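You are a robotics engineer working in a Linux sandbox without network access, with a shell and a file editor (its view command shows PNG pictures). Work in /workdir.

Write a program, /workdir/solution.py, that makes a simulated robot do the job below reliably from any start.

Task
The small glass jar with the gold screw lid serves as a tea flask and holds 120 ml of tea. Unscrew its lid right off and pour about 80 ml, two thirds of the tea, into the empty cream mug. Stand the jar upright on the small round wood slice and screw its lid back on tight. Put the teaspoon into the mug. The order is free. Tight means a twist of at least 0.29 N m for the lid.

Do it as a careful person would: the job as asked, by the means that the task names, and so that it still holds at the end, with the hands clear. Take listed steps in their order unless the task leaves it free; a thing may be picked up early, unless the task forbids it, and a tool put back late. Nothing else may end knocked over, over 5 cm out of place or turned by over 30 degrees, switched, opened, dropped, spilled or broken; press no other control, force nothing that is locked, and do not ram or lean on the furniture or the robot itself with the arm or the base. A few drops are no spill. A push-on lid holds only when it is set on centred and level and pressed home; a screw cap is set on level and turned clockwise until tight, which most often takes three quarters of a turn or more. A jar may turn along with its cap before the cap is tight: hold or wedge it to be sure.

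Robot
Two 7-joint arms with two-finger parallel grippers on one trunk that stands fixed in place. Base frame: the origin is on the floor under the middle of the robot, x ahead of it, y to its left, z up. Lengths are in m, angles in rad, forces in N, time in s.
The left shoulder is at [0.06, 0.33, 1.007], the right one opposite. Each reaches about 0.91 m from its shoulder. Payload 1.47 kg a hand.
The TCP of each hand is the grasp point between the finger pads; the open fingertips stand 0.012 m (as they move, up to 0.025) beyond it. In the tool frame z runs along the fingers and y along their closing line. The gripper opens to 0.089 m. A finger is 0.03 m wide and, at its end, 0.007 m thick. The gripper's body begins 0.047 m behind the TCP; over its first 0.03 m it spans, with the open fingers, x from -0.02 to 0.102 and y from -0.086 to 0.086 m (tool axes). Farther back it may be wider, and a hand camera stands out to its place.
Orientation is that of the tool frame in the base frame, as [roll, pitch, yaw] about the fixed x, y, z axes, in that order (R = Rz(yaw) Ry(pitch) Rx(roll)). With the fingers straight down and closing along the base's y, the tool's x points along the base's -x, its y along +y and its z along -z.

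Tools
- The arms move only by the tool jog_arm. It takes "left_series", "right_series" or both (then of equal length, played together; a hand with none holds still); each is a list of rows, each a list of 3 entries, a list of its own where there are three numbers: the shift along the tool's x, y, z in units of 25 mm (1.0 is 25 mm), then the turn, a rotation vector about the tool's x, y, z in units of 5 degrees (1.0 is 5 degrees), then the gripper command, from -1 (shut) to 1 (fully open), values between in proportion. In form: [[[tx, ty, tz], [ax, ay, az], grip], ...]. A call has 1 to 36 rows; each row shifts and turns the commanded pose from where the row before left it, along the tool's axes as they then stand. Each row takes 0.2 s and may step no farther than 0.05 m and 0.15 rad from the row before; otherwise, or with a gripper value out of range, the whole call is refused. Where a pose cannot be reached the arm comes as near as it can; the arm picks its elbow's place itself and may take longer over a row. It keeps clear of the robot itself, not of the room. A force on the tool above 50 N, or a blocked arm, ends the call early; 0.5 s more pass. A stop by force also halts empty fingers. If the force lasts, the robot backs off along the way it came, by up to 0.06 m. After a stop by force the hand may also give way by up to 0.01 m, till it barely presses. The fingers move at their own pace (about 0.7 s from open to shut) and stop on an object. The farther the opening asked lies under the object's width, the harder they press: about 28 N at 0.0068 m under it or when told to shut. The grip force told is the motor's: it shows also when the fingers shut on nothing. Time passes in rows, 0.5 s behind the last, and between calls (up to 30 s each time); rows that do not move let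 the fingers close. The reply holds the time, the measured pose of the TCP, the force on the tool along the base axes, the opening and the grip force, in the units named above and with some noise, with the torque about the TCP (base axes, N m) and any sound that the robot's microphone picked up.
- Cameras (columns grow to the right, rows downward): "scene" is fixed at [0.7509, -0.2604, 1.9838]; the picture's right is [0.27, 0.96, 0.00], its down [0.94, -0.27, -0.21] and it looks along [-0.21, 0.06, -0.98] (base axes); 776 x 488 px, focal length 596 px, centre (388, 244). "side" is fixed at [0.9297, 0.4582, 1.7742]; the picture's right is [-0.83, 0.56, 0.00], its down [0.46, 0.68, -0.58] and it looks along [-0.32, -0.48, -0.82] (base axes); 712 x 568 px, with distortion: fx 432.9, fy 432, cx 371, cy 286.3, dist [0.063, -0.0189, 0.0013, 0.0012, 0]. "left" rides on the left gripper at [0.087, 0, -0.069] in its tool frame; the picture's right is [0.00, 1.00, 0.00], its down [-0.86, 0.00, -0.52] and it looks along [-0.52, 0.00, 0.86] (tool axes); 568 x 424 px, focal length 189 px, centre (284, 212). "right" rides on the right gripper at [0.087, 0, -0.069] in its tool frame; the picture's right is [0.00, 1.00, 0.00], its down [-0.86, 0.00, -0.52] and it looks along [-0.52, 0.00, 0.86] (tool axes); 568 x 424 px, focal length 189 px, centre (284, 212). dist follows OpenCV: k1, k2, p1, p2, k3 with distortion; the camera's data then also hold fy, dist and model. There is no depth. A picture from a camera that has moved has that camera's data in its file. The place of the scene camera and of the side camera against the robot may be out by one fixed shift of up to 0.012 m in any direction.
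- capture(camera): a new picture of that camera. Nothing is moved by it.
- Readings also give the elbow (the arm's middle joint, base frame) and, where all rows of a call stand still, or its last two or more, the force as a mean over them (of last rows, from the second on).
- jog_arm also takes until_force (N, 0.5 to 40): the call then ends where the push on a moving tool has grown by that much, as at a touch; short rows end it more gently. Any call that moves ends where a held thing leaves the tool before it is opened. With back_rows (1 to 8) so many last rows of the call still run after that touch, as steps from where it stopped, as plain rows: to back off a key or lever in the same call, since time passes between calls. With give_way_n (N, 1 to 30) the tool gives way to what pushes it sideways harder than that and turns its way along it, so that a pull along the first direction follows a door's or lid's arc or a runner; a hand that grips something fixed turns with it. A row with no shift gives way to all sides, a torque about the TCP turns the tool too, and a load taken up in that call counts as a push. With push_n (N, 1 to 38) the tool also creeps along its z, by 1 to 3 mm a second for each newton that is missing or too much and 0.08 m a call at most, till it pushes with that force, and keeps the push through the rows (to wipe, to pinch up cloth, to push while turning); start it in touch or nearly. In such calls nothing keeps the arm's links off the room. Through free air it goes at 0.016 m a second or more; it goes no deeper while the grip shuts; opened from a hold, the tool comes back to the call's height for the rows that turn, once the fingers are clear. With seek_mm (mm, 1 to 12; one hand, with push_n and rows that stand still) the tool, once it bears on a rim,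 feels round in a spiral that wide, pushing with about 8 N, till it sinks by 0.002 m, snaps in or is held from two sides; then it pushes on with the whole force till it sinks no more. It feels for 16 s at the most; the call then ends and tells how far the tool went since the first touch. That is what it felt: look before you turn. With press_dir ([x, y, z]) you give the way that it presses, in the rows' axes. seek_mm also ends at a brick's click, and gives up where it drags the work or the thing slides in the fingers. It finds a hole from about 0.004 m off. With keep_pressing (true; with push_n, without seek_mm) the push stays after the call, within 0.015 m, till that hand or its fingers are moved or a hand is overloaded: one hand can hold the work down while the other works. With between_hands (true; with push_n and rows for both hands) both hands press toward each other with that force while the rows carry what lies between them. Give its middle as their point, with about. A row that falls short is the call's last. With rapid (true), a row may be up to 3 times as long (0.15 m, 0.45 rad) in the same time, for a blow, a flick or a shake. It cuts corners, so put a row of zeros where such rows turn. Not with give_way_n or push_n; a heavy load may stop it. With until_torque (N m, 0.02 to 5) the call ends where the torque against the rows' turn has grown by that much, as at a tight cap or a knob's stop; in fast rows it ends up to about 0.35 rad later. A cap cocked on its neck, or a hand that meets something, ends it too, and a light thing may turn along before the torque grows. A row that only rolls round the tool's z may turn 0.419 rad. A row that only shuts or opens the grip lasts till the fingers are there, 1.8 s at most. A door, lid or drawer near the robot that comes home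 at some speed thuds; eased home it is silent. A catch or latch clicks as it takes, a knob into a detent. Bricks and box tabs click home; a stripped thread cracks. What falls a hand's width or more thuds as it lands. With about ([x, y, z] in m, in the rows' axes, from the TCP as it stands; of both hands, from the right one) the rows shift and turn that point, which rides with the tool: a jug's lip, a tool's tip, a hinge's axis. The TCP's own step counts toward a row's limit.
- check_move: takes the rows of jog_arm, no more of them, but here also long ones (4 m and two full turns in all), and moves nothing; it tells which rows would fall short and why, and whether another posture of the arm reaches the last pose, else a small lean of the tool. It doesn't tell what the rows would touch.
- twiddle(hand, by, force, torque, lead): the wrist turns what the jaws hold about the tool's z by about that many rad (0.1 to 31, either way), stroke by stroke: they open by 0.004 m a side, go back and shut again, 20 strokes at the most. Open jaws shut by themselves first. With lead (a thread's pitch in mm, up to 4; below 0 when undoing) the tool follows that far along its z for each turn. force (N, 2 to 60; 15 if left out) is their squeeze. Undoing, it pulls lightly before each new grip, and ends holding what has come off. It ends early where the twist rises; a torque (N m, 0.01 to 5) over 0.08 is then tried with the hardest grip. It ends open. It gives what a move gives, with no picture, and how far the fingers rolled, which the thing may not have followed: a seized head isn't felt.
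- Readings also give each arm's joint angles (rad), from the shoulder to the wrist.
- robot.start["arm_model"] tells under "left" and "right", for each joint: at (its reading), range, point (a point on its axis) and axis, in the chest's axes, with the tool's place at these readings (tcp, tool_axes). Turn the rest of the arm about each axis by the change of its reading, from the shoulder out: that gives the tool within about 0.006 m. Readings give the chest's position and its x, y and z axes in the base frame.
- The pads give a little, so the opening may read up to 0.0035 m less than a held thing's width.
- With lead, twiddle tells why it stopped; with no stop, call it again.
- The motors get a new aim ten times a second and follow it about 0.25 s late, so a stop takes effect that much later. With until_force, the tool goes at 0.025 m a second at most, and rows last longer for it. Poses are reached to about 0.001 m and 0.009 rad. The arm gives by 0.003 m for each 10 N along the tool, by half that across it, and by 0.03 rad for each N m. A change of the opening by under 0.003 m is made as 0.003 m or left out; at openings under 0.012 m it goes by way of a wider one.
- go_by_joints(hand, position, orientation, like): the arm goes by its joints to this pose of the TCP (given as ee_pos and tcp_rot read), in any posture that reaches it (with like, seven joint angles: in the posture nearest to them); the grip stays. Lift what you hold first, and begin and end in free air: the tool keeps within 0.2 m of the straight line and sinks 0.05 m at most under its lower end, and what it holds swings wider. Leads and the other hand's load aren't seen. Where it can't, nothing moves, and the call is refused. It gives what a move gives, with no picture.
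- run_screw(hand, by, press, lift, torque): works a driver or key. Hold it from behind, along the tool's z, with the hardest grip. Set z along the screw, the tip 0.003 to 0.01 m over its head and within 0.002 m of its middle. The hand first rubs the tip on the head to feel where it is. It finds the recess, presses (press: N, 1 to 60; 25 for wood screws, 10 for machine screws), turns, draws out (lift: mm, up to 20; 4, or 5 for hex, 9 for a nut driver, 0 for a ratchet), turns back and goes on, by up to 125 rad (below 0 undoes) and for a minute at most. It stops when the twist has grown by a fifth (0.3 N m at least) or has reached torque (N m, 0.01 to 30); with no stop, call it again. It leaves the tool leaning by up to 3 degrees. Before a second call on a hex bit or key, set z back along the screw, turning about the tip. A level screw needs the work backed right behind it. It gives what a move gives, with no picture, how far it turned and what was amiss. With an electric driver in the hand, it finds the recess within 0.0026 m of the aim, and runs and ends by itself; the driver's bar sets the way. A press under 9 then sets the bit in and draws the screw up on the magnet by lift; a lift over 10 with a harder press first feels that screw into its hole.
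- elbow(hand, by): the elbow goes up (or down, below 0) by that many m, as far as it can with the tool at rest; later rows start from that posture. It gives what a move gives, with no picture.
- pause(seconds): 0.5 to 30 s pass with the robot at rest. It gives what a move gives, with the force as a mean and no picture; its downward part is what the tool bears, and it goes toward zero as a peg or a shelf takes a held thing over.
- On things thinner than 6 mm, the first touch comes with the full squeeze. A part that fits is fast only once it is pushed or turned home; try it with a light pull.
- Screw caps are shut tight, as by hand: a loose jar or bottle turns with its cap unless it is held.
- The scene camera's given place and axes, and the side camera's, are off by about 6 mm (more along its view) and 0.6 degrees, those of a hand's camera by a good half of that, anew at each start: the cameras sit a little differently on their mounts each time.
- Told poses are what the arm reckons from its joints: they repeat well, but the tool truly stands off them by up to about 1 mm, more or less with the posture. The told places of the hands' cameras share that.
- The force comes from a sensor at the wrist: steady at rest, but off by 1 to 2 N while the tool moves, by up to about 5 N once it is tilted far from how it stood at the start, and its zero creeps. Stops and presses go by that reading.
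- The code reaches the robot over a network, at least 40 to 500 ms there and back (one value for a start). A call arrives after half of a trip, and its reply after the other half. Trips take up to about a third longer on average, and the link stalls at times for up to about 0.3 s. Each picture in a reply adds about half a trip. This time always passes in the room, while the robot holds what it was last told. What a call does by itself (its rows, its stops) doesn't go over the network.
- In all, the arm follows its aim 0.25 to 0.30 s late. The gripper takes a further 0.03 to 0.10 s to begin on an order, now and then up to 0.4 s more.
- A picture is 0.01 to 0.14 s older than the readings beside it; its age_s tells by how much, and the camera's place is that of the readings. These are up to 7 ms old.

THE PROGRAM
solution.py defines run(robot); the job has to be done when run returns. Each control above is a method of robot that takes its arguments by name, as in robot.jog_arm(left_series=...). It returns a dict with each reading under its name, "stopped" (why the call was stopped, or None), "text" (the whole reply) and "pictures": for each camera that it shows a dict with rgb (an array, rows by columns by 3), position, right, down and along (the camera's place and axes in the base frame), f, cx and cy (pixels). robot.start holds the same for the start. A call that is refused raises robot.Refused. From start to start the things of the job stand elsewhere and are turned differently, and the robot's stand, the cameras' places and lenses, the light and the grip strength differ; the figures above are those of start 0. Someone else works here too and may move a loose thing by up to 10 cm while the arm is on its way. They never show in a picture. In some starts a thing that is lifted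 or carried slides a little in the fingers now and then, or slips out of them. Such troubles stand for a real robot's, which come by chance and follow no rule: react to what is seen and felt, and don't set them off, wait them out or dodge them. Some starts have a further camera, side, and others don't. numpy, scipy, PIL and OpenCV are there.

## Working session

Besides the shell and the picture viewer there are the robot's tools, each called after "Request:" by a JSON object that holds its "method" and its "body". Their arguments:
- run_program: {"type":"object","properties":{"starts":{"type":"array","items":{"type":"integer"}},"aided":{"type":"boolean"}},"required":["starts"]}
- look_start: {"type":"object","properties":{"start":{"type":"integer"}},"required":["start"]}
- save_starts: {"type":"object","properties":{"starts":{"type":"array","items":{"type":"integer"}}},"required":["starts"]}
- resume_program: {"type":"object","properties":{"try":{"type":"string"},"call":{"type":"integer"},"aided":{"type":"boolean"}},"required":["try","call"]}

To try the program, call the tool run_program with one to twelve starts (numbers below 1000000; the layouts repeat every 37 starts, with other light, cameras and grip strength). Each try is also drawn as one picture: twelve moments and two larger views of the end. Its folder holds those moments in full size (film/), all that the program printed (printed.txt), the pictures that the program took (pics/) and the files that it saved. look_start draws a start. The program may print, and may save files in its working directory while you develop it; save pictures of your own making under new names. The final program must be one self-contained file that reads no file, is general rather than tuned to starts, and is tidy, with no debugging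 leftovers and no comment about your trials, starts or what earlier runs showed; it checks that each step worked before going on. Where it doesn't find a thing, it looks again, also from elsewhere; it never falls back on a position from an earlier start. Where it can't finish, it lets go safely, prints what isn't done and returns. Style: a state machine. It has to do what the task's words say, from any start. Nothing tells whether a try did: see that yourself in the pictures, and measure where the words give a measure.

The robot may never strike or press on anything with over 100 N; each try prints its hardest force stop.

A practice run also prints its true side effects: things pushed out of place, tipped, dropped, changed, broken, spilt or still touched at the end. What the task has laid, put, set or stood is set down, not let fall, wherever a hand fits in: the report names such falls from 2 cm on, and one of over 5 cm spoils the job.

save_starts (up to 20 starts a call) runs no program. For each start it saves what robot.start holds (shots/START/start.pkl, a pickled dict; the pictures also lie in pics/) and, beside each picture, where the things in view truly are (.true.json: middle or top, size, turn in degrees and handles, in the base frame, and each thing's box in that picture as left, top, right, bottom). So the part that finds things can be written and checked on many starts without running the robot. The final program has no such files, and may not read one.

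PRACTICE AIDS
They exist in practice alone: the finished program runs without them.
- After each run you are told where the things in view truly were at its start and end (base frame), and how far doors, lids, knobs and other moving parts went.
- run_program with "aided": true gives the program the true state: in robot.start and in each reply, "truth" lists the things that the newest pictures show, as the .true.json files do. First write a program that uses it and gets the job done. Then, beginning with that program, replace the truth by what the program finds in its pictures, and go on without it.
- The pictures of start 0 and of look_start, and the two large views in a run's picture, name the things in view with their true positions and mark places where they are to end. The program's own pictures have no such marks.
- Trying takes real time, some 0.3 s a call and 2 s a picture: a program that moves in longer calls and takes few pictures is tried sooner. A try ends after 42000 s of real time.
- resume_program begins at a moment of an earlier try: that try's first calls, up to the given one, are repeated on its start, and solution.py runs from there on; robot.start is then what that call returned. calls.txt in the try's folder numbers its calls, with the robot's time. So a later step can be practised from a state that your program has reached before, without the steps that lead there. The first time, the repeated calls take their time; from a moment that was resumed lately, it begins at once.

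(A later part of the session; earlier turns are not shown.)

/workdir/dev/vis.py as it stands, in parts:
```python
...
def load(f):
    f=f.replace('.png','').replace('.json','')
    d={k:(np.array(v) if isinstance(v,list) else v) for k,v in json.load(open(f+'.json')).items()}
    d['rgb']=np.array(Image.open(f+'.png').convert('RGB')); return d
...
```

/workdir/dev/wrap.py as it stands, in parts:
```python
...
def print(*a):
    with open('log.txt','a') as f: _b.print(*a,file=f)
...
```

```bash
cd /workdir; sed -n 1,380p src/f_job.py
```

```text
# ---------------------------------------------------------------- the job

GOALS = {"pour": "pouring two thirds of the tea into the mug", "close": "screwing the lid back on tight",
         "stand": "standing the jar on the wood slice", "spoon": "putting the teaspoon into the mug"}
TRIES = 6  # troubles after which a goal is given up
TEA, SERVING, SERVING_MARGIN = 120.0, 80.0, 6.0  # ml
TEA_LAG = 9.0  # ml more than the tilt alone keeps back are still in the jar when the stream has thinned out
STATION = np.array([0.68, 0.18, 0.93])  # the jar's foot while both hands work on it; y is toward the lid hand
BODY_GRIP_HEIGHT, BODY_GRIP_LEAN, CARRYING_TILT = 0.026, 96, 25
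LIFT = 0.14  # carries the jar over the mug
TRAVEL_HEIGHT = 0.96
STROKE = 155  # degrees that the lid hand can roll either way
SNUG_TWIST, TIGHT_TWIST = 0.2, 0.5  # N m
GOLD_FIT = 0.25
AROUND_LID, AROUND_SPOON = 0.076, 0.022  # openings
HEADING_OFFSETS = np.array([0, 20, -20, 40, -40, 60, -60, 80, -80])
LOOKOUTS = [[(0.56, 0.15), (0.56, 0.42)], [(0.70, 0.13), (0.72, 0.33), (0.66, 0.55), (0.45, 0.36)]]


class Places(dict):
    def __missing__(self, name):
        raise Trouble(f"the {name} has not been found")


class Job:
    """Each state is a method that returns the next state. A state that meets trouble leads to recover."""

    def __init__(self, robot):
        readings = dict(robot.start)
        self.robot, self.arms = robot, [Arm(robot, hand, readings) for hand in HANDS]
        self.lid_arm, self.pour_arm = self.arms
        self.places, self.views = Places(), []
        self.spoon_heading = self.handle_heading = self.pour_heading = self.lean = 0.0
        self.jar_in_hand = self.grip_on_lid = self.spoon_in_hand = None
        self.tea, self.pours, self.lid_off = TEA, 0, False
        self.goal, self.done, self.troubles = "pour", {"close"}, Counter()

    @property
    def carrier(self):
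        return next((arm for arm in (self.lid_arm, self.pour_arm) if arm.holding), None)

    # ------------------------------------------------------------ looking

    def nearest_arm(self, point):
        return min(self.arms, key=lambda arm: gap(point, arm.shoulder))

    @staticmethod
    def go_to_lookout(arm, spot=LOOKOUTS[0][-1]):
        arm.travel(Pose(np.array([spot[0], arm.side * spot[1], 1.0]), tool_axes(0, 35)))

    @staticmethod
    def look_down_at(arm, point):
        heading = arm.heading_to(point)
        reach = np.clip(gap(point, arm.shoulder) - 0.085, 0.4, 0.8)
        place = at_height(arm.shoulder + reach * toward(heading), TRAVEL_HEIGHT)
        arm.travel(Pose(place, tool_axes(heading, 30 if reach < 0.7 else 37)))
        return arm.look()

    def note(self, name, sighting):
        self.places[name] = sighting.place
        if name == "spoon":
            self.spoon_heading = sighting.heading

    def refresh(self, name, view, leeway=0.02):
        """Take a thing's place from a closer view, and return how far that lies from the one held so far."""
        before = self.places[name]
        sighting = sight([view], name, before, 0.12)
        if sighting.fit < (LIKELY_FIT if gap(sighting.place, before) < 0.012 else SURE_FIT[name]):
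            raise Trouble(f"the {name} is not where it was")
        self.note(name, sighting)
        if gap(sighting.place, before) > leeway:
            raise Trouble(f"the {name} has moved")
        return sighting.place - before

    def check_still_covered(self, name, view):
        """A thing that should be hidden under the jar must not show anywhere else."""
        sighting = sight([view], name, self.places[name], 0.12)
        if sighting.fit > SURE_FIT[name] and gap(sighting.place, self.places[name]) > 0.012:
            self.note(name, sighting)
            raise Trouble(f"the {name} has moved")

    def search(self, names, arms):
        """Look over the desk, from more places if need be, and go nearer to doubtful matches."""
        self.views, missing = [], list(names)
        for spots in LOOKOUTS:
            for arm, spot in itertools.product(arms, spots):
                self.go_to_lookout(arm, spot)
                self.views.append(arm.look())
            for name in list(missing):
                sighting = sight(self.views, name)
                if LIKELY_FIT < sighting.fit < SURE_FIT[name] + 0.08:
                    arm = min(arms, key=lambda each: gap(sighting.place, each.shoulder))
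                    self.views.append(self.look_down_at(arm, sighting.place))
                    self.go_to_lookout(arm)
                    sighting = sight(self.views[-1:], name, sighting.place, 0.05)
                if sighting.fit > SURE_FIT[name]:
                    self.note(name, sighting)
                    missing.remove(name)
            if not missing:
                break
        for name in missing:
            self.places.pop(name, None)

    def see_gold(self, guess, *outlines):
        """The pour hand's view with the jar blanked out, and the pose that the jar's gold parts show in it."""
        view = self.pour_arm.look()
        pose, fit = fit_gold(view, guess, *outlines)
        if fit < GOLD_FIT:
            raise Trouble("the jar is not to be seen between the hands")
        view.hide((view.tool.inverse() @ pose).points(JAR_HULL))
        return view, pose

    def watch_jar(self):
        """See how the jar sits in the pour hand, where it may have slid."""
        outlines = [collar_outline] if self.lid_off else [collar_outline, lid_outline]
        view, jar = self.see_gold(self.held_jar(), *outlines)
        self.jar_in_hand = self.pour_arm.pose.inverse() @ jar
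        return view

    def look_past_jar(self):
        view = self.carrier.look()
        view.hide(lid_grip(np.zeros(3), 0, self.lean).inverse().points(JAR_HULL))
        return view

    # ------------------------------------------------------------ planning

    def room(self, pose, opening, with_jar=False, hollow=0.0):
        """How far a hand at pose stays from the mug, its handle and, if asked, the jar."""
        points, mug = pose.points(hand_points(opening)), self.places["mug"]
        rooms = [clearance(points, mug, MUG_RADIUS, MUG_HEIGHT, hollow)]
        rooms += [clearance(points, mug + out * toward(self.handle_heading), 0.01, MUG_HEIGHT - 0.01)
                  for out in (0.05, 0.068)]
        if with_jar and "jar" in self.places:
            rooms.append(clearance(points, self.places["jar"], JAR_RADIUS, LID_TOP + SLICE_HEIGHT))
        return min(rooms)

    def lid_grips(self, arm, *feet):
        """The least lean that serves for the jar at all these places, and the grip at each; None if there is none."""
        def grip_at(foot, lean, room):
            grips = (lid_grip(foot, heading, lean) for heading in arm.heading_to(foot) + HEADING_OFFSETS)
            return next((grip for grip in grips if self.room(grip, AROUND_LID) > room
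                         and arm.posture(grip.moved(UP * LIFT), grip) is not None), None)

        for room, lean in itertools.product((0.015, 0.005), range(0, 51, 5)):
            grips = [grip_at(foot, lean, room) for foot in feet]
            if all(grips):
                return lean, grips
        return None

    def carrying_grip(self, foot):
        """The grip for the carried jar at foot, with the lean that it is held at; None if there is none."""
        arm = self.carrier
        grips = [lid_grip(foot, heading, self.lean) for heading in arm.heading_to(foot) + HEADING_OFFSETS]
        return next((grip for room, grip in itertools.product((0.015, 0.004), grips)
                     if self.room(grip, AROUND_LID) > room and arm.can_follow([grip.moved(UP * LIFT), grip])), None)

    def free_spot(self, radius, cost):
        """The cheapest place with bare desk all round and room for the hand."""
        points, bare = bare_desk(self.views)
        for name, size in (("mug", 0.1), ("slice", 0.04), ("spoon", 0.07), ("jar", 0.07)):
            if name in self.places:
                bare = np.minimum(bare, gap(points, self.places[name]) - size)
        points = points[bare > radius]
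        if not len(points):
            raise Trouble("there is no free place on the desk")
        return points[np.argmin(cost(points))]

    def spot_for_both(self):
        return self.free_spot(0.055, lambda points: np.maximum(*(gap(points, arm.shoulder) for arm in self.arms)))

    def share_out_hands(self):
        """The pour hand has to reach the mug; the lid hand had best reach both jar and slice."""
        def cost(pair):
            lid_arm, pour_arm = pair
            stretch = gap(self.places["mug"], pour_arm.shoulder)
            feet = [self.places[name] for name in ("jar", "slice") if name in self.places]
            relays = sum(self.lid_grips(lid_arm, foot) is None for foot in feet)
            return relays + stretch * (1 if stretch < 0.85 else 100)

        self.lid_arm, self.pour_arm = min(itertools.permutations(self.arms), key=cost)

    def station(self, tilt=0.0):
        foot = STATION * [1, self.lid_arm.side, 1]
        return Pose(foot, turn(UP, self.pour_arm.heading_to(foot)) @ turn([0, 1, 0], tilt))

    def station_grip(self, foot):
        """The lid hand's leaning grip at the station, turned to keep clear of the other hand's camera."""
        heading = self.pour_arm.heading_to(foot) - self.lid_arm.side * (80 + 0.8 * self.lean)
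        return lid_grip(foot, heading, self.lean)

    def body_grip(self, back=0.0):
        """The pour hand's grip at the station, or a pose short of it. Far back it points down, to spare the wrist."""
        rise, lean = (0.02, 68) if back > 0.1 else (0, BODY_GRIP_LEAN)
        return self.station() @ Pose(np.array([-back, 0, BODY_GRIP_HEIGHT + rise]), tool_axes(0, lean))

    def held_jar(self):
        return self.pour_arm.pose @ self.jar_in_hand

    def pour_grip(self, jar):
        return jar @ self.jar_in_hand.inverse()

    def pouring(self, tilt, back=0.0):
        """The pour hand's pose with the jar's lip over the mug, as low as the jar's side allows.

        The first trickle clings to the glass, so the lip starts beyond the mug's middle.
        """
        height = MUG_HEIGHT + np.interp(tilt, [25, 50, 60, 70, 80, 90], [0.11, 0.068, 0.05, 0.037, 0.028, 0.021])
        beyond = np.interp(tilt, [66, 78], [0.01, 0.001]) - back
        lip = self.places["mug"] + UP * height + beyond * toward(self.pour_heading)
        return self.pour_grip(tipped_jar(lip, self.pour_heading, tilt))

    @staticmethod
    def above(arm, pose):
        """Clear over a pose near the desk; drawn in where the arm is near the end of its reach."""
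        drawn_in = np.clip(gap(pose.place, arm.shoulder) - 0.65, 0, 0.035)
        return pose.raised_to(TRAVEL_HEIGHT - 0.02).moved(-drawn_in * toward(arm.heading_to(pose.place)))

    # ------------------------------------------------------------ states: getting the jar

    def calibrate(self):
        for arm in self.arms:
            arm.grip(FULL_OPENING)
            views = [arm.look()]
            self.go_to_lookout(arm)
            arm.mount = arm.mount + mount_error(views + [arm.look()])
        return self.survey

    def survey(self):
        slice_before = self.places.get("slice")
        self.search(["mug", "jar", "spoon"] + ["slice"] * ("stand" not in self.done), self.arms)
        wood = self.places.get("slice", slice_before)
        if wood is not None and "jar" in self.places and gap(self.places["jar"], wood) < SLICE_RADIUS:
            self.places.update(slice=wood, jar=self.places["jar"] + UP * SLICE_HEIGHT)
        else:
            self.done.discard("stand")
        arm = self.nearest_arm(self.places["mug"])
        view = self.look_down_at(arm, self.places["mug"])
        self.go_to_lookout(arm)
        self.refresh("mug", view)
        self.handle_heading = handle_heading(self.views + [view, view], self.places["mug"])
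        return self.decide

    def take_jar(self):
        """Lift the jar by its lid. Where the hand that needs it can't reach it, the other one passes it on."""
        jar = self.places["jar"]
        if self.goal == "stand":
            arm, onward = self.nearest_arm(self.places["slice"]), [self.places["slice"]]
        else:
            self.share_out_hands()
            arm, onward = self.lid_arm, []
        plan, after = self.lid_grips(arm, jar, *onward), self.decide
        if plan is None:
            arm = self.nearest_arm(jar)
            plan, after = self.lid_grips(arm, jar, self.spot_for_both()), self.pass_jar_on
        if plan is None:
            raise Trouble("the jar is out of reach")
        self.lean, grip = plan[0], plan[1][0]
        arm.travel(grip.moved(UP * LIFT), grip)
        grip = grip.moved(self.refresh("jar", arm.look()))
        arm.move(grip.moved(UP * 0.03))
        grip = grip.moved(self.refresh("jar", arm.look(), 0.012))
        arm.grip(AROUND_LID)
        if arm.move(grip.moved(UP * 0.02), grip, step=0.005, until_force=6):
            raise Trouble("the fingers met something beside the lid")
        arm.grasp("jar")
        arm.move(grip.moved(UP * LIFT), step=0.015)
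        arm.check_load()
        del self.places["jar"]
        return after

    def hand_over(self):
        """Show the jar to the pour hand's camera at the level of the tea, then pass it into that hand."""
        arm, station = self.pour_arm, self.station()
        shown = station.moved(UP * 0.055)
        self.lid_arm.settle(self.station_grip(shown.place))
        arm.travel(self.body_grip(0.12))
        arm.move(self.body_grip(0.07), self.body_grip(0.045))
        view, jar = self.see_gold(shown, collar_outline, lid_outline)
        ray = jar.points(UP * COLLAR_HEIGHT) - view.place
        foot = view.place + ray * gap(shown.place, view.place) / gap(ray, 0) - UP * COLLAR_HEIGHT
        self.tea = tea_in_jar(view, foot) or TEA
        slide = shown.inverse().points(jar.points(UP * BODY_GRIP_HEIGHT) - UP * BODY_GRIP_HEIGHT)
        self.lid_arm.settle(self.station_grip(station.points(slide * [0, -1, -1])))
        arm.settle(self.body_grip(), step=0.015)
        arm.grasp("glass")
        self.jar_in_hand = arm.pose.inverse() @ station
        return self.unscrew

    # ------------------------------------------------------------ states: the lid

    def roll_of(self, pose):
        """Degrees by which the lid hand is turned anticlockwise from the middle of its range."""
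        return wrapped(heading_of(pose.axes[:, 1]) + 90 - self.lid_arm.heading_to(pose.place))

    def rolled(self, place, roll):
        """Poses that take the lid hand upright to place and round to roll, the way that its wrist can go."""
        now = self.lid_arm.pose
        stages = zip(np.linspace(now.place, place, 4), np.linspace(self.roll_of(now), roll, 4))
        return [Pose(at, tool_axes(self.lid_arm.heading_to(at) + angle)) for at, angle in stages][1:]

    def release_lid(self, roll):
        """Let go of the lid and turn to a new roll over it."""
        arm = self.lid_arm
        over = self.held_jar().points(UP * LID_TOP) + UP * 0.032
        arm.grip(FULL_OPENING)
        arm.move(arm.pose.raised_to(over[2]))
        arm.move(*self.rolled(over, roll), step_angle=0.14)

    def grip_lid(self, lid):
        """Take the lid squarely from above. Its pose is that of a jar that it would be tight on."""
        arm = self.lid_arm
        heading = heading_of((lid.inverse() @ arm.pose).axes[:, 0])
        self.grip_on_lid = lid_grip(UP * 0.002, heading, 0)
        grip = lid @ self.grip_on_lid
        arm.settle(grip.moved(UP * 0.015), grip, step=0.01)
        arm.grasp("lid")

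    def level_jar(self):
        self.watch_jar()
        self.pour_arm.settle(self.pour_grip(self.station()))

    def pull_at_lid(self):
        """A light pull: a lid that is not on its thread comes off."""
        arm, seat = self.lid_arm, self.lid_arm.pose
        self.lid_off = True
        self.lid_off = not arm.move(seat.moved(UP * 0.03), step=0.003, until_force=7)

    def unscrew(self):
        arm = self.lid_arm
        self.release_lid(-STROKE)
        self.level_jar()
        self.grip_lid(self.held_jar())
        self.done.discard("close")
        arm.move(*self.rolled(arm.pose.place + UP * 0.003, STROKE), step_angle=0.14)
        seat = self.pour_arm.pose.inverse() @ arm.pose
        self.pull_at_lid()
        if not self.lid_off:
            raise Trouble("the lid is still on its thread")
        arm.check_load()
        self.watch_jar()
        self.grip_on_lid = self.jar_in_hand.inverse() @ seat
        return self.decide

    def park_lid_hand(self):
        arm = self.lid_arm
        arm.move(Pose(self.station().place + [0, 0.24 * arm.side, 0.13], arm.pose.axes))

    def set_lid_on(self):
        arm = self.lid_arm
        self.return_to_station()
        self.level_jar()
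        seat = self.held_jar() @ self.grip_on_lid
        arm.move(*self.rolled(seat.place + UP * 0.03, self.roll_of(seat)), seat.moved(UP * 0.03))
        arm.settle(seat.moved(UP * 0.02))
        arm.move(seat.moved(-UP * 0.015), step=0.002, until_force=4)
        if (self.held_jar() @ self.grip_on_lid).way_to(arm.pose)[0][2] > 0.005:
            arm.jog(np.zeros((3, 2, 3)), push_n=6, seek_mm=6)
        self.lid_off = False
        return self.tighten

    def twist(self, degrees, pace, torque):
        """Turn the lid clockwise under a light push. Tells whether the twist rose to torque."""
        rows = [np.radians([[0, 0, 0], [0, 0, pace]])] * int(degrees / pace)
        present = max(-self.lid_arm.reading("wrist_torque")[2], 0)
        return self.lid_arm.jog(rows, push_n=5, until_torque=max(torque - present, 0.1))

    def tighten(self):
        tight = False
        for _ in range(3):
            self.release_lid(STROKE)
            jar = self.held_jar()
            lid = self.see_gold(jar, collar_outline, lid_outline)[1]
            self.grip_lid(lid)
            if np.linalg.norm(lid.points(UP * LID_TOP) - jar.points(UP * LID_TOP)) > 0.007:
                break
            tight = self.twist(2 * STROKE - 10, 5, SNUG_TWIST) and self.twist(30, 1.5, TIGHT_TWIST)
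            if tight:
                break
        self.pull_at_lid()
        if self.lid_off or not tight:
```

```bash
cd /workdir; sed -n 381,700p src/f_job.py; cat dev/wrap.py dev/after.py build.sh
```

```text
            raise Trouble("the lid has not caught its thread" if self.lid_off else "the lid does not get tight")
        self.done.add("close")
        return self.decide

    def fetch_lid(self):
        """Find a lid that has slipped away: back on the jar, or on the desk."""
        arm = self.lid_arm
        arm.grip(FULL_OPENING)
        self.park_lid_hand()
        self.return_to_station()
        if fit_gold(self.pour_arm.look(), self.held_jar(), lid_outline)[1] > 2 * GOLD_FIT:
            self.lid_off = False
            return self.decide
        aside = at_height(self.pour_arm.shoulder + [0.7, 0, 0], 1.0)
        self.pour_arm.move(self.pour_grip(tipped_jar(aside, 0, CARRYING_TILT)), step=0.02, step_angle=0.07)
        self.search(["lid"], [arm])
        sunk = UP * (LID_TOP - LID_HEIGHT)
        plan = self.lid_grips(arm, self.places["lid"] - sunk)
        if plan is None:
            raise Trouble("the lid is out of reach")
        self.lean, grip = plan[0], plan[1][0]
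        arm.travel(self.above(arm, grip), grip)
        grip = grip.moved(self.refresh("lid", arm.look()))
        arm.asked_opening = AROUND_LID
        arm.settle(grip.moved(UP * 0.03))
        arm.move(grip.moved(UP * 0.003), step=0.003, until_force=4)
        arm.grasp("lid")
        arm.move(self.above(arm, grip), step=0.015)
        self.go_to_lookout(arm)
        self.grip_on_lid = self.station().inverse() @ self.station_grip(self.station().place + UP * 0.005)
        self.park_lid_hand()
        return self.decide

    # ------------------------------------------------------------ states: the tea

    def lift_open_jar(self):
        """Bring the jar to its carrying tilt, clear over the mug."""
        jar = self.held_jar()
        lip = np.maximum(jar.points(LIP), [-1, -1, TRAVEL_HEIGHT])
        carried = tipped_jar(lip, heading_of(jar.axes[:, 1]) - 90, CARRYING_TILT)
        self.pour_arm.move(self.pour_grip(carried), step=0.02, step_angle=0.08)

    def return_to_station(self):
        if gap(self.held_jar().place, self.station().place) > 0.03:
            self.lift_open_jar()
            self.pour_arm.move(self.pour_grip(self.station(CARRYING_TILT)), step=0.02, step_angle=0.07)
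        self.pour_arm.move(self.pour_grip(self.station()), step_angle=0.08)

    def approach_mug(self):
        arm, back = self.pour_arm, 0.1 + 0.02 * self.troubles["pour"]
        self.park_lid_hand()
        self.lift_open_jar()
        for self.pour_heading in arm.heading_to(self.places["mug"]) + 0.75 * HEADING_OFFSETS:
            way = [self.pouring(CARRYING_TILT, back), self.pouring(42, back), self.pouring(50), self.pouring(88)]
            if arm.can_follow(way + way[::-1] + [self.pour_grip(self.station(CARRYING_TILT))]):
                arm.move(*way[:2], step=0.02, step_angle=0.07)
                self.refresh("mug", self.watch_jar())
                return self.pour
        raise Trouble("the mug is out of the pour hand's reach")

    def pour(self):
        """Tip the jar as far as leaves a third in it, then gauge the tea in the mug; pour again if it is short."""
        arm, serving = self.pour_arm, (SERVING + self.tea * SERVING / TEA) / 2
        brink = tilt_that_keeps(self.tea) - 12
        steepest = tilt_that_keeps(self.tea - serving - TEA_LAG - 3 * min(self.pours, 2))
        arm.settle(self.pouring(brink), step=0.012, step_angle=0.05)
        self.check_still_covered("mug", self.watch_jar())
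        tilts = np.r_[np.linspace(brink, steepest - 9, 5), steepest - np.array([6, 3] + [0] * 16),
                      np.arange(steepest - 8, 50, -8)]
        self.pours += 1
        arm.move(*map(self.pouring, tilts), step=0.04, step_angle=0.145)
        arm.move(self.pouring(58, 0.088), step=0.02)
        view = self.watch_jar()
        self.refresh("mug", view)
        poured = tea_in_mug(view, self.places["mug"]) or 0
        print(f"The mug holds about {poured:.0f} ml of the jar's {self.tea:.0f} ml.")
        if poured < serving - SERVING_MARGIN and self.pours < 3:
            return self.pour
        if abs(poured - serving) < 2 * SERVING_MARGIN:
            self.done.add("pour")
        else:
            self.troubles["pour"] = TRIES
        return self.decide

    # ------------------------------------------------------------ states: putting the jar down

    def take_back(self):
        """Pass the jar back to the lid hand, leaning as its next place needs."""
        arm = self.lid_arm
        plan = self.lid_grips(arm, self.places["slice"]) if "slice" in self.places else None
        self.lean = (plan or self.lid_grips(arm, self.spot_for_both()) or [0])[0]
        self.return_to_station()
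        self.release_lid(0)
        self.level_jar()
        grip = self.station_grip(self.held_jar().place)
        arm.move(grip.moved(UP * 0.025), step_angle=0.14)
        arm.settle(grip, step=0.01)
        arm.grasp("jar")
        self.withdraw(self.pour_arm)
        return self.decide

    def set_jar_down(self, grip, foot):
        """Lower the jar till it stands, let go, and see that it stands at foot."""
        arm = self.carrier
        if not arm.move(grip.moved(-UP * 0.02), step=0.002, until_force=4):
            raise Trouble("nothing bears the jar")
        arm.grip(AROUND_LID)
        self.places["jar"] = foot
        arm.move(grip.moved(UP * (LIFT - SLICE_HEIGHT)))
        arm.grip(FULL_OPENING)
        view = self.look_down_at(arm, foot)
        self.go_to_lookout(arm)
        self.refresh("jar", view, 0.012)
        return view

    def pass_jar_on(self):
        foot = self.spot_for_both()
        grip = self.carrying_grip(foot)
        if grip is None:
            return self.let_go
        self.carrier.move(grip.moved(UP * LIFT), grip.moved(UP * 0.025))
        self.set_jar_down(grip, foot)
        return self.decide

    def stand_jar(self):
        arm = self.carrier
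        grip = self.carrying_grip(self.places["slice"]) if "slice" in self.places else None
        if grip is None:
            return self.pass_jar_on
        back = 0.1 + 0.02 * self.troubles["stand"]
        arm.move(grip.moved(UP * LIFT - back * np.cross(UP, grip.axes[:, 1])))
        grip = grip.moved(self.refresh("slice", self.look_past_jar()))
        arm.settle(grip.moved(UP * LIFT), grip.moved(UP * (SLICE_HEIGHT + 0.025)))
        self.check_still_covered("slice", self.look_past_jar())
        view = self.set_jar_down(grip.moved(UP * SLICE_HEIGHT), self.places["slice"] + UP * SLICE_HEIGHT)
        view.hide(view.tool.inverse().points(self.places["jar"] + JAR_HULL))
        self.check_still_covered("slice", view)
        self.done.add("stand")
        return self.decide

    # ------------------------------------------------------------ states: the spoon

    def spoon_pose(self):
        return Pose(self.places["spoon"], turn(UP, self.spoon_heading))

    def spoon_grip(self):
        """An arm, its grip in the spoon's axes, and whether that grip is good for the mug as well."""
        options = itertools.product((180, 0), (0, 8, 16, 24, 32, -10, -20), (0, 6, -6, 12, -12, 18, -18, 24, -24))
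        options = sorted(options, key=lambda o: 100 * (o[0] == 0 or abs(o[2]) > 6) + abs(o[1]) + 3 * abs(o[2]))
        arm = self.nearest_arm(self.places["spoon"])
        for heading, lean, roll in options:
            final = heading == 180 and abs(roll) <= 6
            axes = turn([1, 0, 0], roll) @ tool_axes(heading, lean)
            lowest = FINGER_HALF_WIDTH * abs(axes[2, 0]) + 0.01 * abs(axes[2, 1])
            grip = Pose([-0.021 if final else -0.005, 0, lowest] - finger_reach(AROUND_SPOON) * axes[:, 2], axes)
            pose = self.spoon_pose() @ grip
            if (self.room(pose, AROUND_SPOON, with_jar=True) > 0.006
                    and arm.posture(self.above(arm, pose), pose.moved(UP * 0.05), pose) is not None):
                return arm, grip, final
        raise Trouble("the spoon can't be reached")

    def take_spoon(self):
        arm, grip, final = self.spoon_grip()
        pose = self.spoon_pose() @ grip
        arm.travel(self.above(arm, pose), pose)
        self.refresh("spoon", arm.look())
        pose = self.spoon_pose() @ grip
        arm.asked_opening = AROUND_SPOON
        arm.settle(pose.moved(UP * 0.05), pose.moved(UP * 0.02))
        if not arm.move(pose.moved(-UP * 0.006), step=0.0015, until_force=3):
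            raise Trouble("the fingers did not find the desk")
        arm.move(arm.pose.moved(UP * 0.0005))
        arm.grasp("spoon")
        self.spoon_in_hand = grip.inverse()
        arm.move(pose.moved(UP * 0.05), self.above(arm, pose), step=0.015)
        arm.check_load()
        del self.places["spoon"]
        return self.put_spoon_in if final else self.lay_spoon_handy

    def lay_spoon_handy(self):
        """Lay the spoon where it can be taken straight from above."""
        arm = self.carrier
        spot = self.free_spot(0.08, lambda points: gap(points, arm.shoulder))
        poses = (Pose(spot, turn(UP, heading)) @ self.spoon_in_hand.inverse()
                 for heading in self.spoon_heading + 2 * HEADING_OFFSETS)
        pose = next((pose for pose in poses if self.room(pose, AROUND_SPOON, with_jar=True) > 0.01
                     and arm.posture(self.above(arm, pose), pose) is not None), None)
        if pose is None:
            return self.let_go
        arm.travel(self.above(arm, pose), pose)
        arm.move(pose.moved(UP * 0.05), pose.moved(UP * 0.02))
        arm.move(pose.moved(-UP * 0.004), step=0.002, until_force=3)
        self.withdraw(arm)
        return self.survey

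    def spoon_release(self):
        """The tool pose that has the spoon deepest in the mug, slanting as it will lean, and a pose over it."""
        arm, mug = self.carrier, self.places["mug"]
        options = itertools.product(np.arange(0.006, 0.04, 0.003), (0, 25, -25, 50, -50), (26, 21, 16))
        for drop, off, slant in options:
            heading = arm.heading_to(mug) + off
            axes = turn(UP, heading + 180) @ turn([0, 1, 0], 90 - slant)
            tip = mug - 0.022 * toward(heading) + UP * (MUG_FLOOR + drop)
            pose = Pose(tip - axes @ SPOON_TIP, axes) @ self.spoon_in_hand.inverse()
            over = pose.moved(UP * (MUG_HEIGHT + 0.03) + 0.015 * toward(heading))
            if self.room(pose, 0.014, True, MUG_INNER_RADIUS) > 0.004 and arm.posture(over, pose) is not None:
                return pose, over
        raise Trouble("the mug is out of reach with the spoon")

    def put_spoon_in(self):
        arm = self.carrier
        self.refresh("mug", self.look_down_at(arm, self.places["mug"]), 0.15)
        pose, over = self.spoon_release()
        arm.travel(over, pose)
        arm.check_load()
        if arm.move(pose, step=0.005, until_force=3) and not arm.is_at(pose, 0.025, 0.1):
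            raise Trouble("the spoon met something on its way into the mug")
        arm.grip(0.018)
        out = -0.04 * pose.axes[:, 2]
        arm.move(arm.pose.moved(out + UP * 0.01), over.moved(out), step=0.01)
        arm.grip(FULL_OPENING)
        view = self.look_down_at(arm, self.places["mug"])
        self.go_to_lookout(arm)
        if spoon_in_mug(view, self.places["mug"]) < 0.7:
            raise Trouble("the spoon is not to be seen in the mug")
        self.done.add("spoon")
        return self.decide

    # ------------------------------------------------------------ states: choosing, recovering and ending

    def withdraw(self, arm):
        """Open a hand, take it clear of what is near, and park it."""
        pose = arm.pose
        if pose.place[2] < TRAVEL_HEIGHT - 0.04:
            arm.grip(min(float(arm.reading("grip_width")) + 0.016, FULL_OPENING))
            arm.move(pose.moved(UP * 0.04), self.above(arm, pose))
        arm.grip(FULL_OPENING)
        if pose.axes[2, 2] > -0.2:
            arm.move(self.body_grip(0.07), self.body_grip(0.12))
        self.go_to_lookout(arm)

    def let_go(self):
        """Set down on a free place what a hand can't take any further."""
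        arm = self.carrier
        spot = self.free_spot(0.05, lambda points: gap(points, arm.shoulder))
        lean = np.degrees(np.arccos(-arm.pose.axes[2, 2]))
        over = Pose(at_height(spot, 0.99), tool_axes(arm.heading_to(spot), min(lean, 72)))
        arm.move(over, step=0.02, step_angle=0.08)
        if not arm.move(over.raised_to(DESK), step=0.005, until_force=4):
            raise Trouble(f"nothing bears the {arm.load}")
        self.withdraw(arm)
        return self.decide if self.carrier or not self.goal else self.survey

    def recover(self):
        """Get the hands into free air; with both of them empty, look at everything anew."""
        if self.pour_arm.holding == "glass":
            return self.decide
        for arm in (self.pour_arm, self.lid_arm):
            if not arm.holding:
                self.withdraw(arm)
            elif arm.pose.place[2] < TRAVEL_HEIGHT - 0.04:
                arm.move(arm.pose.moved(UP * 0.04), self.above(arm, arm.pose).raised_to(0.985))
        return self.decide if self.carrier else self.survey

    def next_step(self):
        """The state that leads on toward the present goal from what the hands hold, or None if there is none."""
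        held = self.carrier and self.carrier.holding
        if self.pour_arm.holding == "glass" and self.goal != "spoon":
            if self.goal == "stand":
                return self.let_go if self.lid_off and held == "lid" else self.take_back
            if self.lid_off and held != "lid" and self.troubles[self.goal] < TRIES - 2:
                return self.fetch_lid
            if self.goal == "pour":
                return self.approach_mug if self.lid_off else self.unscrew
            if self.lid_off:
                return self.set_lid_on if held == "lid" else None
            return self.tighten
        if self.goal == "spoon":
            return {None: self.take_spoon, "spoon": self.lay_spoon_handy}.get(held, self.let_go)
        if held == "jar":
            if self.goal == "stand":
                return self.stand_jar
            return self.hand_over if self.carrier is self.lid_arm else self.pass_jar_on
        return self.take_jar if "close" in self.done else None

    def decide(self):
        for self.goal in GOALS:
            if self.goal not in self.done and self.troubles[self.goal] < TRIES and self.next_step():
                return self.next_step()
        self.goal = None
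        return self.let_go if self.carrier else None

    def run(self):
        state = self.calibrate
        while state and self.troubles[None] < TRIES:
            try:
                state = state()
            except (Trouble, self.robot.Refused) as trouble:
                print(f"Trouble in {state.__name__}: {trouble}")
                self.troubles[self.goal] += 1
                state = self.recover if self.troubles[self.goal] <= TRIES else self.decide
        undone = [text for goal, text in GOALS.items() if goal not in self.done]
        print(f"Not done: {'; '.join(undone)}." if undone else "The job is done.")


def run(robot):
    Job(robot).run()


# ======== development wrapper (not part of the final program)
import builtins as _b, time as _t, pickle as _p, sys as _s, traceback as _tb
_T0=_t.time(); _SH=[]; _TR={}
def print(*a):
    with open('log.txt','a') as f: _b.print(*a,file=f)
def _where():
    f=_s._getframe(); n=[]
    while f:
        if isinstance(f.f_locals.get('self'),Job) and f.f_code.co_name not in('run','<genexpr>'): n.append(f.f_code.co_name)
        f=f.f_back
    return n[-1] if n else '?'
def _r(v,k=3): return np.round(np.asarray(v,float),k).tolist()
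class _Rob:
    def __init__(s,r): s.r=r; s.start=r.start; s.Refused=r.Refused; s.n=0; s.truth(r.start)
    def truth(s,rep):
        t=rep.get('truth') or []
        new={x['name']:x for x in (t['things'] if isinstance(t,dict) and 'things' in t else t) if isinstance(x,dict)}
        _TR.update(new); s.new=new
    def __getattr__(s,name):
        def f(**k):
            rep=getattr(s.r,name)(**k); s.n+=1; s.truth(rep)
            h=k.get('hand') or k.get('camera') or ('left' if 'left_series' in k else 'right')
            if h+'_ee_pos' in rep:
                print(s.n,'[%d]'%(_t.time()-_T0),rep['time_s'],_where(),name[:3],h[0],len(k.get(h+'_series',[])),{a:b for a,b in k.items() if a in('until_force','until_torque','push_n','seek_mm')} or '',rep[h+'_ee_pos'],rep[h+'_tcp_rot'],'F',rep[h+'_contact_force'],'T',rep[h+'_wrist_torque'],'w',rep[h+'_grip_width'],rep[h+'_grasp_force'],'q',_r(rep[h+'_joint angles'],2),('STOP '+rep['stopped'][:70]) if rep['stopped'] else '',*[l for l in rep['text'].split('\n') if 'sound' in l.lower() or 'heard' in l.lower()])
            return rep
        return f
_look=Arm.look
def _look2(self):
    pic={}
    orig=View.__init__
    def init(v,picture,*a): pic.update(picture); orig(v,picture,*a)
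    View.__init__=init
    try: v=_look(self)
    finally: View.__init__=orig
    new=self.robot.new
    _SH.append(dict(n=self.robot.n,state=_where(),hand=self.hand,pic={k:x for k,x in pic.items() if k!='rgb'},pose=tuple(self.pose),w=float(self.reading('grip_width')),mount=self.mount.copy(),truth=dict(_TR),new=list(new),readings={k:x for k,x in self.readings.items() if k.startswith(('left_','right_'))},jih=tuple(_JOB.jar_in_hand) if _JOB.jar_in_hand else None))
    _p.dump(_SH,open('shots.pkl','wb'))
    print(self.robot.n,'LOOK',_where(),self.hand,*['%s %s t%s y%s'%(n,new[n]['centre'],new[n].get('tilt'),new[n].get('yaw')) for n in('button jar','lid','teaspoon') if n in new])
    return v
Arm.look=_look2
_sight=sight
def sight(views,name,*a):
    r=_sight(views,name,*a); t=_TR.get({'jar':'button jar','slice':'birch slice','spoon':'teaspoon'}.get(name,name)); e=''
    if t:
        p=np.array(t['centre'])-(0.019*toward(t['yaw']) if name=='mug' else 0); e='err %s'%_r((r.place-p)[:2]*1000,1)+(' %d'%wrapped(r.heading-t['yaw']) if name=='spoon' else '')
    print('   SIGHT',_where(),name,'fit %.2f'%r.fit,_r(r.place[:2]),e); return r
_fg=fit_gold
def fit_gold(view,guess,*o):
    p,f=_fg(view,guess,*o); d=guess.inverse()@p; t=_TR.get('button jar')
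    print('   SIGHT gold',_where(),len(o),'fit %.2f'%f,'d',_r((d.points(UP*0.08)-UP*0.08)*1000,1),_r(np.degrees(d.axes[:2,2]),1),'err %s'%_r((p.points(UP*0.044)-t['centre'])*1000,1) if t else ''); return p,f
_sm=spoon_in_mug
def spoon_in_mug(v,m):
    r=_sm(v,m); print('   SIGHT spoon_in_mug %.2f'%r); return r
def run(robot):
    global _JOB
    try:
        _JOB=Job(_Rob(robot)); _hook(_JOB); _JOB.run()
    except Exception:
        print(_tb.format_exc()); raise
def _hook(job): pass
_wd=Job.withdraw
def _withdraw(self,arm):
    if arm.holding=='glass' and self.lid_arm.holding=='jar':
        arm.grip(FULL_OPENING); arm.move(self.body_grip(0.045)); p=self.lid_arm.pose
        self.lid_arm.settle(p.moved(UP*0.055)); shown=self.station().moved(UP*0.055)
        view=arm.look(); jar,f=fit_gold(view,shown,collar_outline,lid_outline); ray=jar.points(UP*COLLAR_HEIGHT)-view.place
        foot=view.place+ray*gap(shown.place,view.place)/gap(ray,0)-UP*COLLAR_HEIGHT
        l=line_on_wall(view,foot+JAR_INNER_RADIUS*toward(heading_of(view.place-foot)+np.arange(-40,41,4)),0.009,0.025)[0]
        print('LEFT IN JAR %.0f'%(3117*(l-JAR_FLOOR))); self.lid_arm.move(p)
    _wd(self,arm)
Job.withdraw=_withdraw
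#!/bin/sh
# build.sh [extra dev files]: no args = final program
cd /workdir; cat src/*.py "$@" > solution.py; python3 -c "import ast;ast.parse(open('solution.py').read())"; wc -l solution.py
```

```bash
cd /workdir; grep -n -E 'SIGHT|Trouble|approach_mug' runs/018_start69/log.txt | cut -c1-260 | head -50; python3 - <<'E'
import pickle
L=pickle.load(open('dev/layouts.pkl','rb'))
print(type(L)); 
k=list(L)[0] if isinstance(L,dict) else 0
print(L[k])
E
```

```text
17:   SIGHT survey mug fit 0.89 [0.833, 0.066] err [-0.9, -0.2]
18:   SIGHT survey jar fit 0.76 [0.709, -0.122] err [-1.4, -2.0]
19:   SIGHT survey spoon fit 0.83 [0.655, 0.218] err [-1.0, -1.0] 0
20:   SIGHT survey slice fit 0.88 [0.869, -0.059] err [-0.3, -2.3]
24:   SIGHT survey mug fit 0.76 [0.834, 0.067] err [0.4, 0.5]
27:   SIGHT take_jar jar fit 0.66 [0.711, -0.12] err [1.3, 0.0]
30:   SIGHT take_jar jar fit 0.72 [0.709, -0.12] err [-0.7, 0.0]
39:   SIGHT gold hand_over 2 fit 0.45 d [2.6, 0.4, 1.6] [-1.9, 0.4] err [3.0, -2.3, 1.6]
48:   SIGHT gold unscrew 2 fit 0.53 d [1.0, 0.3, -3.8] [0.8, 0.6] err [0.2, -0.3, -0.9]
56:   SIGHT gold unscrew 1 fit 0.73 d [-0.8, -0.0, 1.2] [-1.3, -0.1] err [0.1, -0.2, 1.2]
57:47 [111] 78.4 approach_mug jog r 10  [0.6794, -0.4196, 1.0605] [-3.14, 0.0, 2.941] F [0.1, 0.1, 0.1] T [-0.01, 0.02, -0.01] w 0.0569 28.3 q [-0.36, 0.64, 0.41, 0.92, -0.24, 1.62, -2.98] 
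58:48 [114] 81.1 approach_mug jog l 6  [0.6622, -0.1647, 0.9773] [-3.108, -1.232, -0.724] F [-0.6, 0.3, -2.0] T [0.04, 0.03, 0.02] w 0.0668 27.8 q [0.68, 0.73, 0.01, 1.68, 0.01, -0.5, -0.03] 
59:Trouble in approach_mug: the mug is out of the pour hand's reach
60:49 [116] 82.2 approach_mug jog r 1  [0.6805, -0.4201, 1.0598] [-3.138, 0.0, 2.941] F [-0.1, 0.1, 0.0] T [-0.01, -0.01, 0.0] w 0.0569 28.0 q [-0.36, 0.64, 0.41, 0.91, -0.24, 1.63, -2.98] 
61:50 [117] 83.1 approach_mug jog l 1  [0.6609, -0.1645, 0.9774] [-3.121, -1.224, -0.71] F [-0.3, 0.2, -1.9] T [0.06, 0.05, 0.01] w 0.0668 28.1 q [0.68, 0.72, 0.02, 1.68, 0.01, -0.49, -0.03] 
62:Trouble in approach_mug: the mug is out of the pour hand's reach
63:51 [119] 84.2 approach_mug jog r 1  [0.6795, -0.4199, 1.0595] [-3.138, -0.001, 2.941] F [0.2, -0.1, -0.1] T [0.01, 0.02, 0.0] w 0.0569 27.8 q [-0.36, 0.64, 0.41, 0.92, -0.24, 1.62, -2.98] 
64:52 [120] 85.1 approach_mug jog l 1  [0.661, -0.1648, 0.9765] [-3.133, -1.235, -0.7] F [-0.3, 0.3, -2.1] T [0.05, 0.04, -0.01] w 0.0668 28.1 q [0.67, 0.73, 0.02, 1.68, 0.01, -0.51, -0.02] 
65:Trouble in approach_mug: the mug is out of the pour hand's reach
66:53 [122] 86.2 approach_mug jog r 1  [0.6804, -0.42, 1.0608] [-3.138, -0.001, 2.941] F [0.0, -0.1, 0.0] T [0.02, 0.01, 0.0] w 0.0569 28.0 q [-0.36, 0.64, 0.41, 0.91, -0.24, 1.63, -2.98] 
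67:54 [123] 87.2 approach_mug jog l 1  [0.6619, -0.1646, 0.9772] [-3.108, -1.23, -0.723] F [-0.2, 0.4, -2.1] T [0.05, 0.05, -0.02] w 0.0668 27.8 q [0.68, 0.73, 0.01, 1.68, 0.01, -0.5, -0.03] 
68:Trouble in approach_mug: the mug is out of the pour hand's reach
69:55 [125] 88.4 approach_mug jog r 1  [0.6793, -0.4198, 1.0593] [-3.138, -0.001, 2.941] F [0.0, -0.1, 0.1] T [0.02, 0.02, 0.0] w 0.0569 27.1 q [-0.36, 0.64, 0.41, 0.92, -0.24, 1.62, -2.98] 
70:56 [127] 90.0 approach_mug jog l 1  [0.6607, -0.1646, 0.9768] [-3.121, -1.222, -0.712] F [-0.4, 0.2, -2.0] T [0.06, 0.04, 0.01] w 0.0668 27.4 q [0.68, 0.72, 0.02, 1.68, 0.01, -0.49, -0.03] 
71:Trouble in approach_mug: the mug is out of the pour hand's reach
72:57 [129] 91.2 approach_mug jog r 1  [0.6807, -0.4202, 1.0606] [-3.138, -0.001, 2.941] F [0.0, -0.3, 0.1] T [0.04, 0.0, 0.0] w 0.0569 28.1 q [-0.36, 0.64, 0.41, 0.91, -0.24, 1.63, -2.98] 
73:58 [130] 92.0 approach_mug jog l 1  [0.661, -0.1646, 0.9763] [-3.133, -1.234, -0.7] F [-0.3, 0.2, -1.8] T [0.08, 0.06, 0.01] w 0.0668 27.7 q [0.67, 0.73, 0.02, 1.68, 0.01, -0.51, -0.02] 
74:Trouble in approach_mug: the mug is out of the pour hand's reach
79:   SIGHT gold set_lid_on 1 fit 0.74 d [0.0, 0.1, -0.1] [0.5, -0.1] err [-0.1, 0.8, 0.8]
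90:   SIGHT gold tighten 2 fit 0.50 d [0.1, -0.2, -0.5] [0.1, 0.2] err [-0.8, 0.1, 0.3]
102:   SIGHT gold take_back 2 fit 0.54 d [0.8, -0.0, -0.9] [0.4, 0.3] err [-0.0, -0.5, 0.0]
112:   SIGHT gold take_back 2 fit 0.40 d [1.5, 0.4, 0.7] [-2.2, 0.4] err [2.3, -1.7, 1.7]
120:   SIGHT stand_jar slice fit 0.93 [0.869, -0.059] err [0.4, -1.6]
124:   SIGHT stand_jar slice fit 0.12 [0.821, 0.109] err [-48.0, 165.5]
132:   SIGHT stand_jar jar fit 0.91 [0.867, -0.059] err [-2.6, -0.3]
133:   SIGHT stand_jar slice fit 0.40 [0.832, 0.096] err [-37.2, 153.2]
136:   SIGHT take_spoon spoon fit 0.79 [0.657, 0.219] err [1.0, 0.0] 0
145:   SIGHT put_spoon_in mug fit 0.69 [0.832, 0.066] err [-1.6, -0.2]
154:   SIGHT spoon_in_mug 0.76
<class 'dict'>
{'button jar': {'name': 'button jar', 'centre': [0.797, -0.242, 0.794], 'size': [0.068, 0.068, 0.088], 'yaw': 166.0, 'tilt': 0, 'foot_top_z': [0.75, 0.838], 'box': [255, 285, 284, 313]}, 'mug': {'name': 'mug', 'centre': [0.729, 0.051, 0.797], 'size': [0.116, 0.078, 0.095], 'yaw': 161.0, 'tilt': 0, 'foot_top_z': [0.75, 0.845], 'handles': [[0.679, 0.069, 0.805]], 'box': [322, 341, 371, 387]}, 'birch slice': {'name': 'birch slice', 'centre': [0.76, -0.125, 0.754], 'size': [0.06, 0.058, 0.008], 'yaw': 101.0, 'tilt': 0, 'foot_top_z': [0.75, 0.758], 'box': [292, 316, 315, 337]}, 'teaspoon': {'name': 'teaspoon', 'centre': [0.774, 0.35, 0.757], 'size': [0.14, 0.029, 0.014], 'yaw': 73.0, 'tilt': 0, 'foot_top_z': [0.75, 0.764], 'handles': [[0.768, 0.331, 0.757]], 'box': [393, 458, 420, 527]}}
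```

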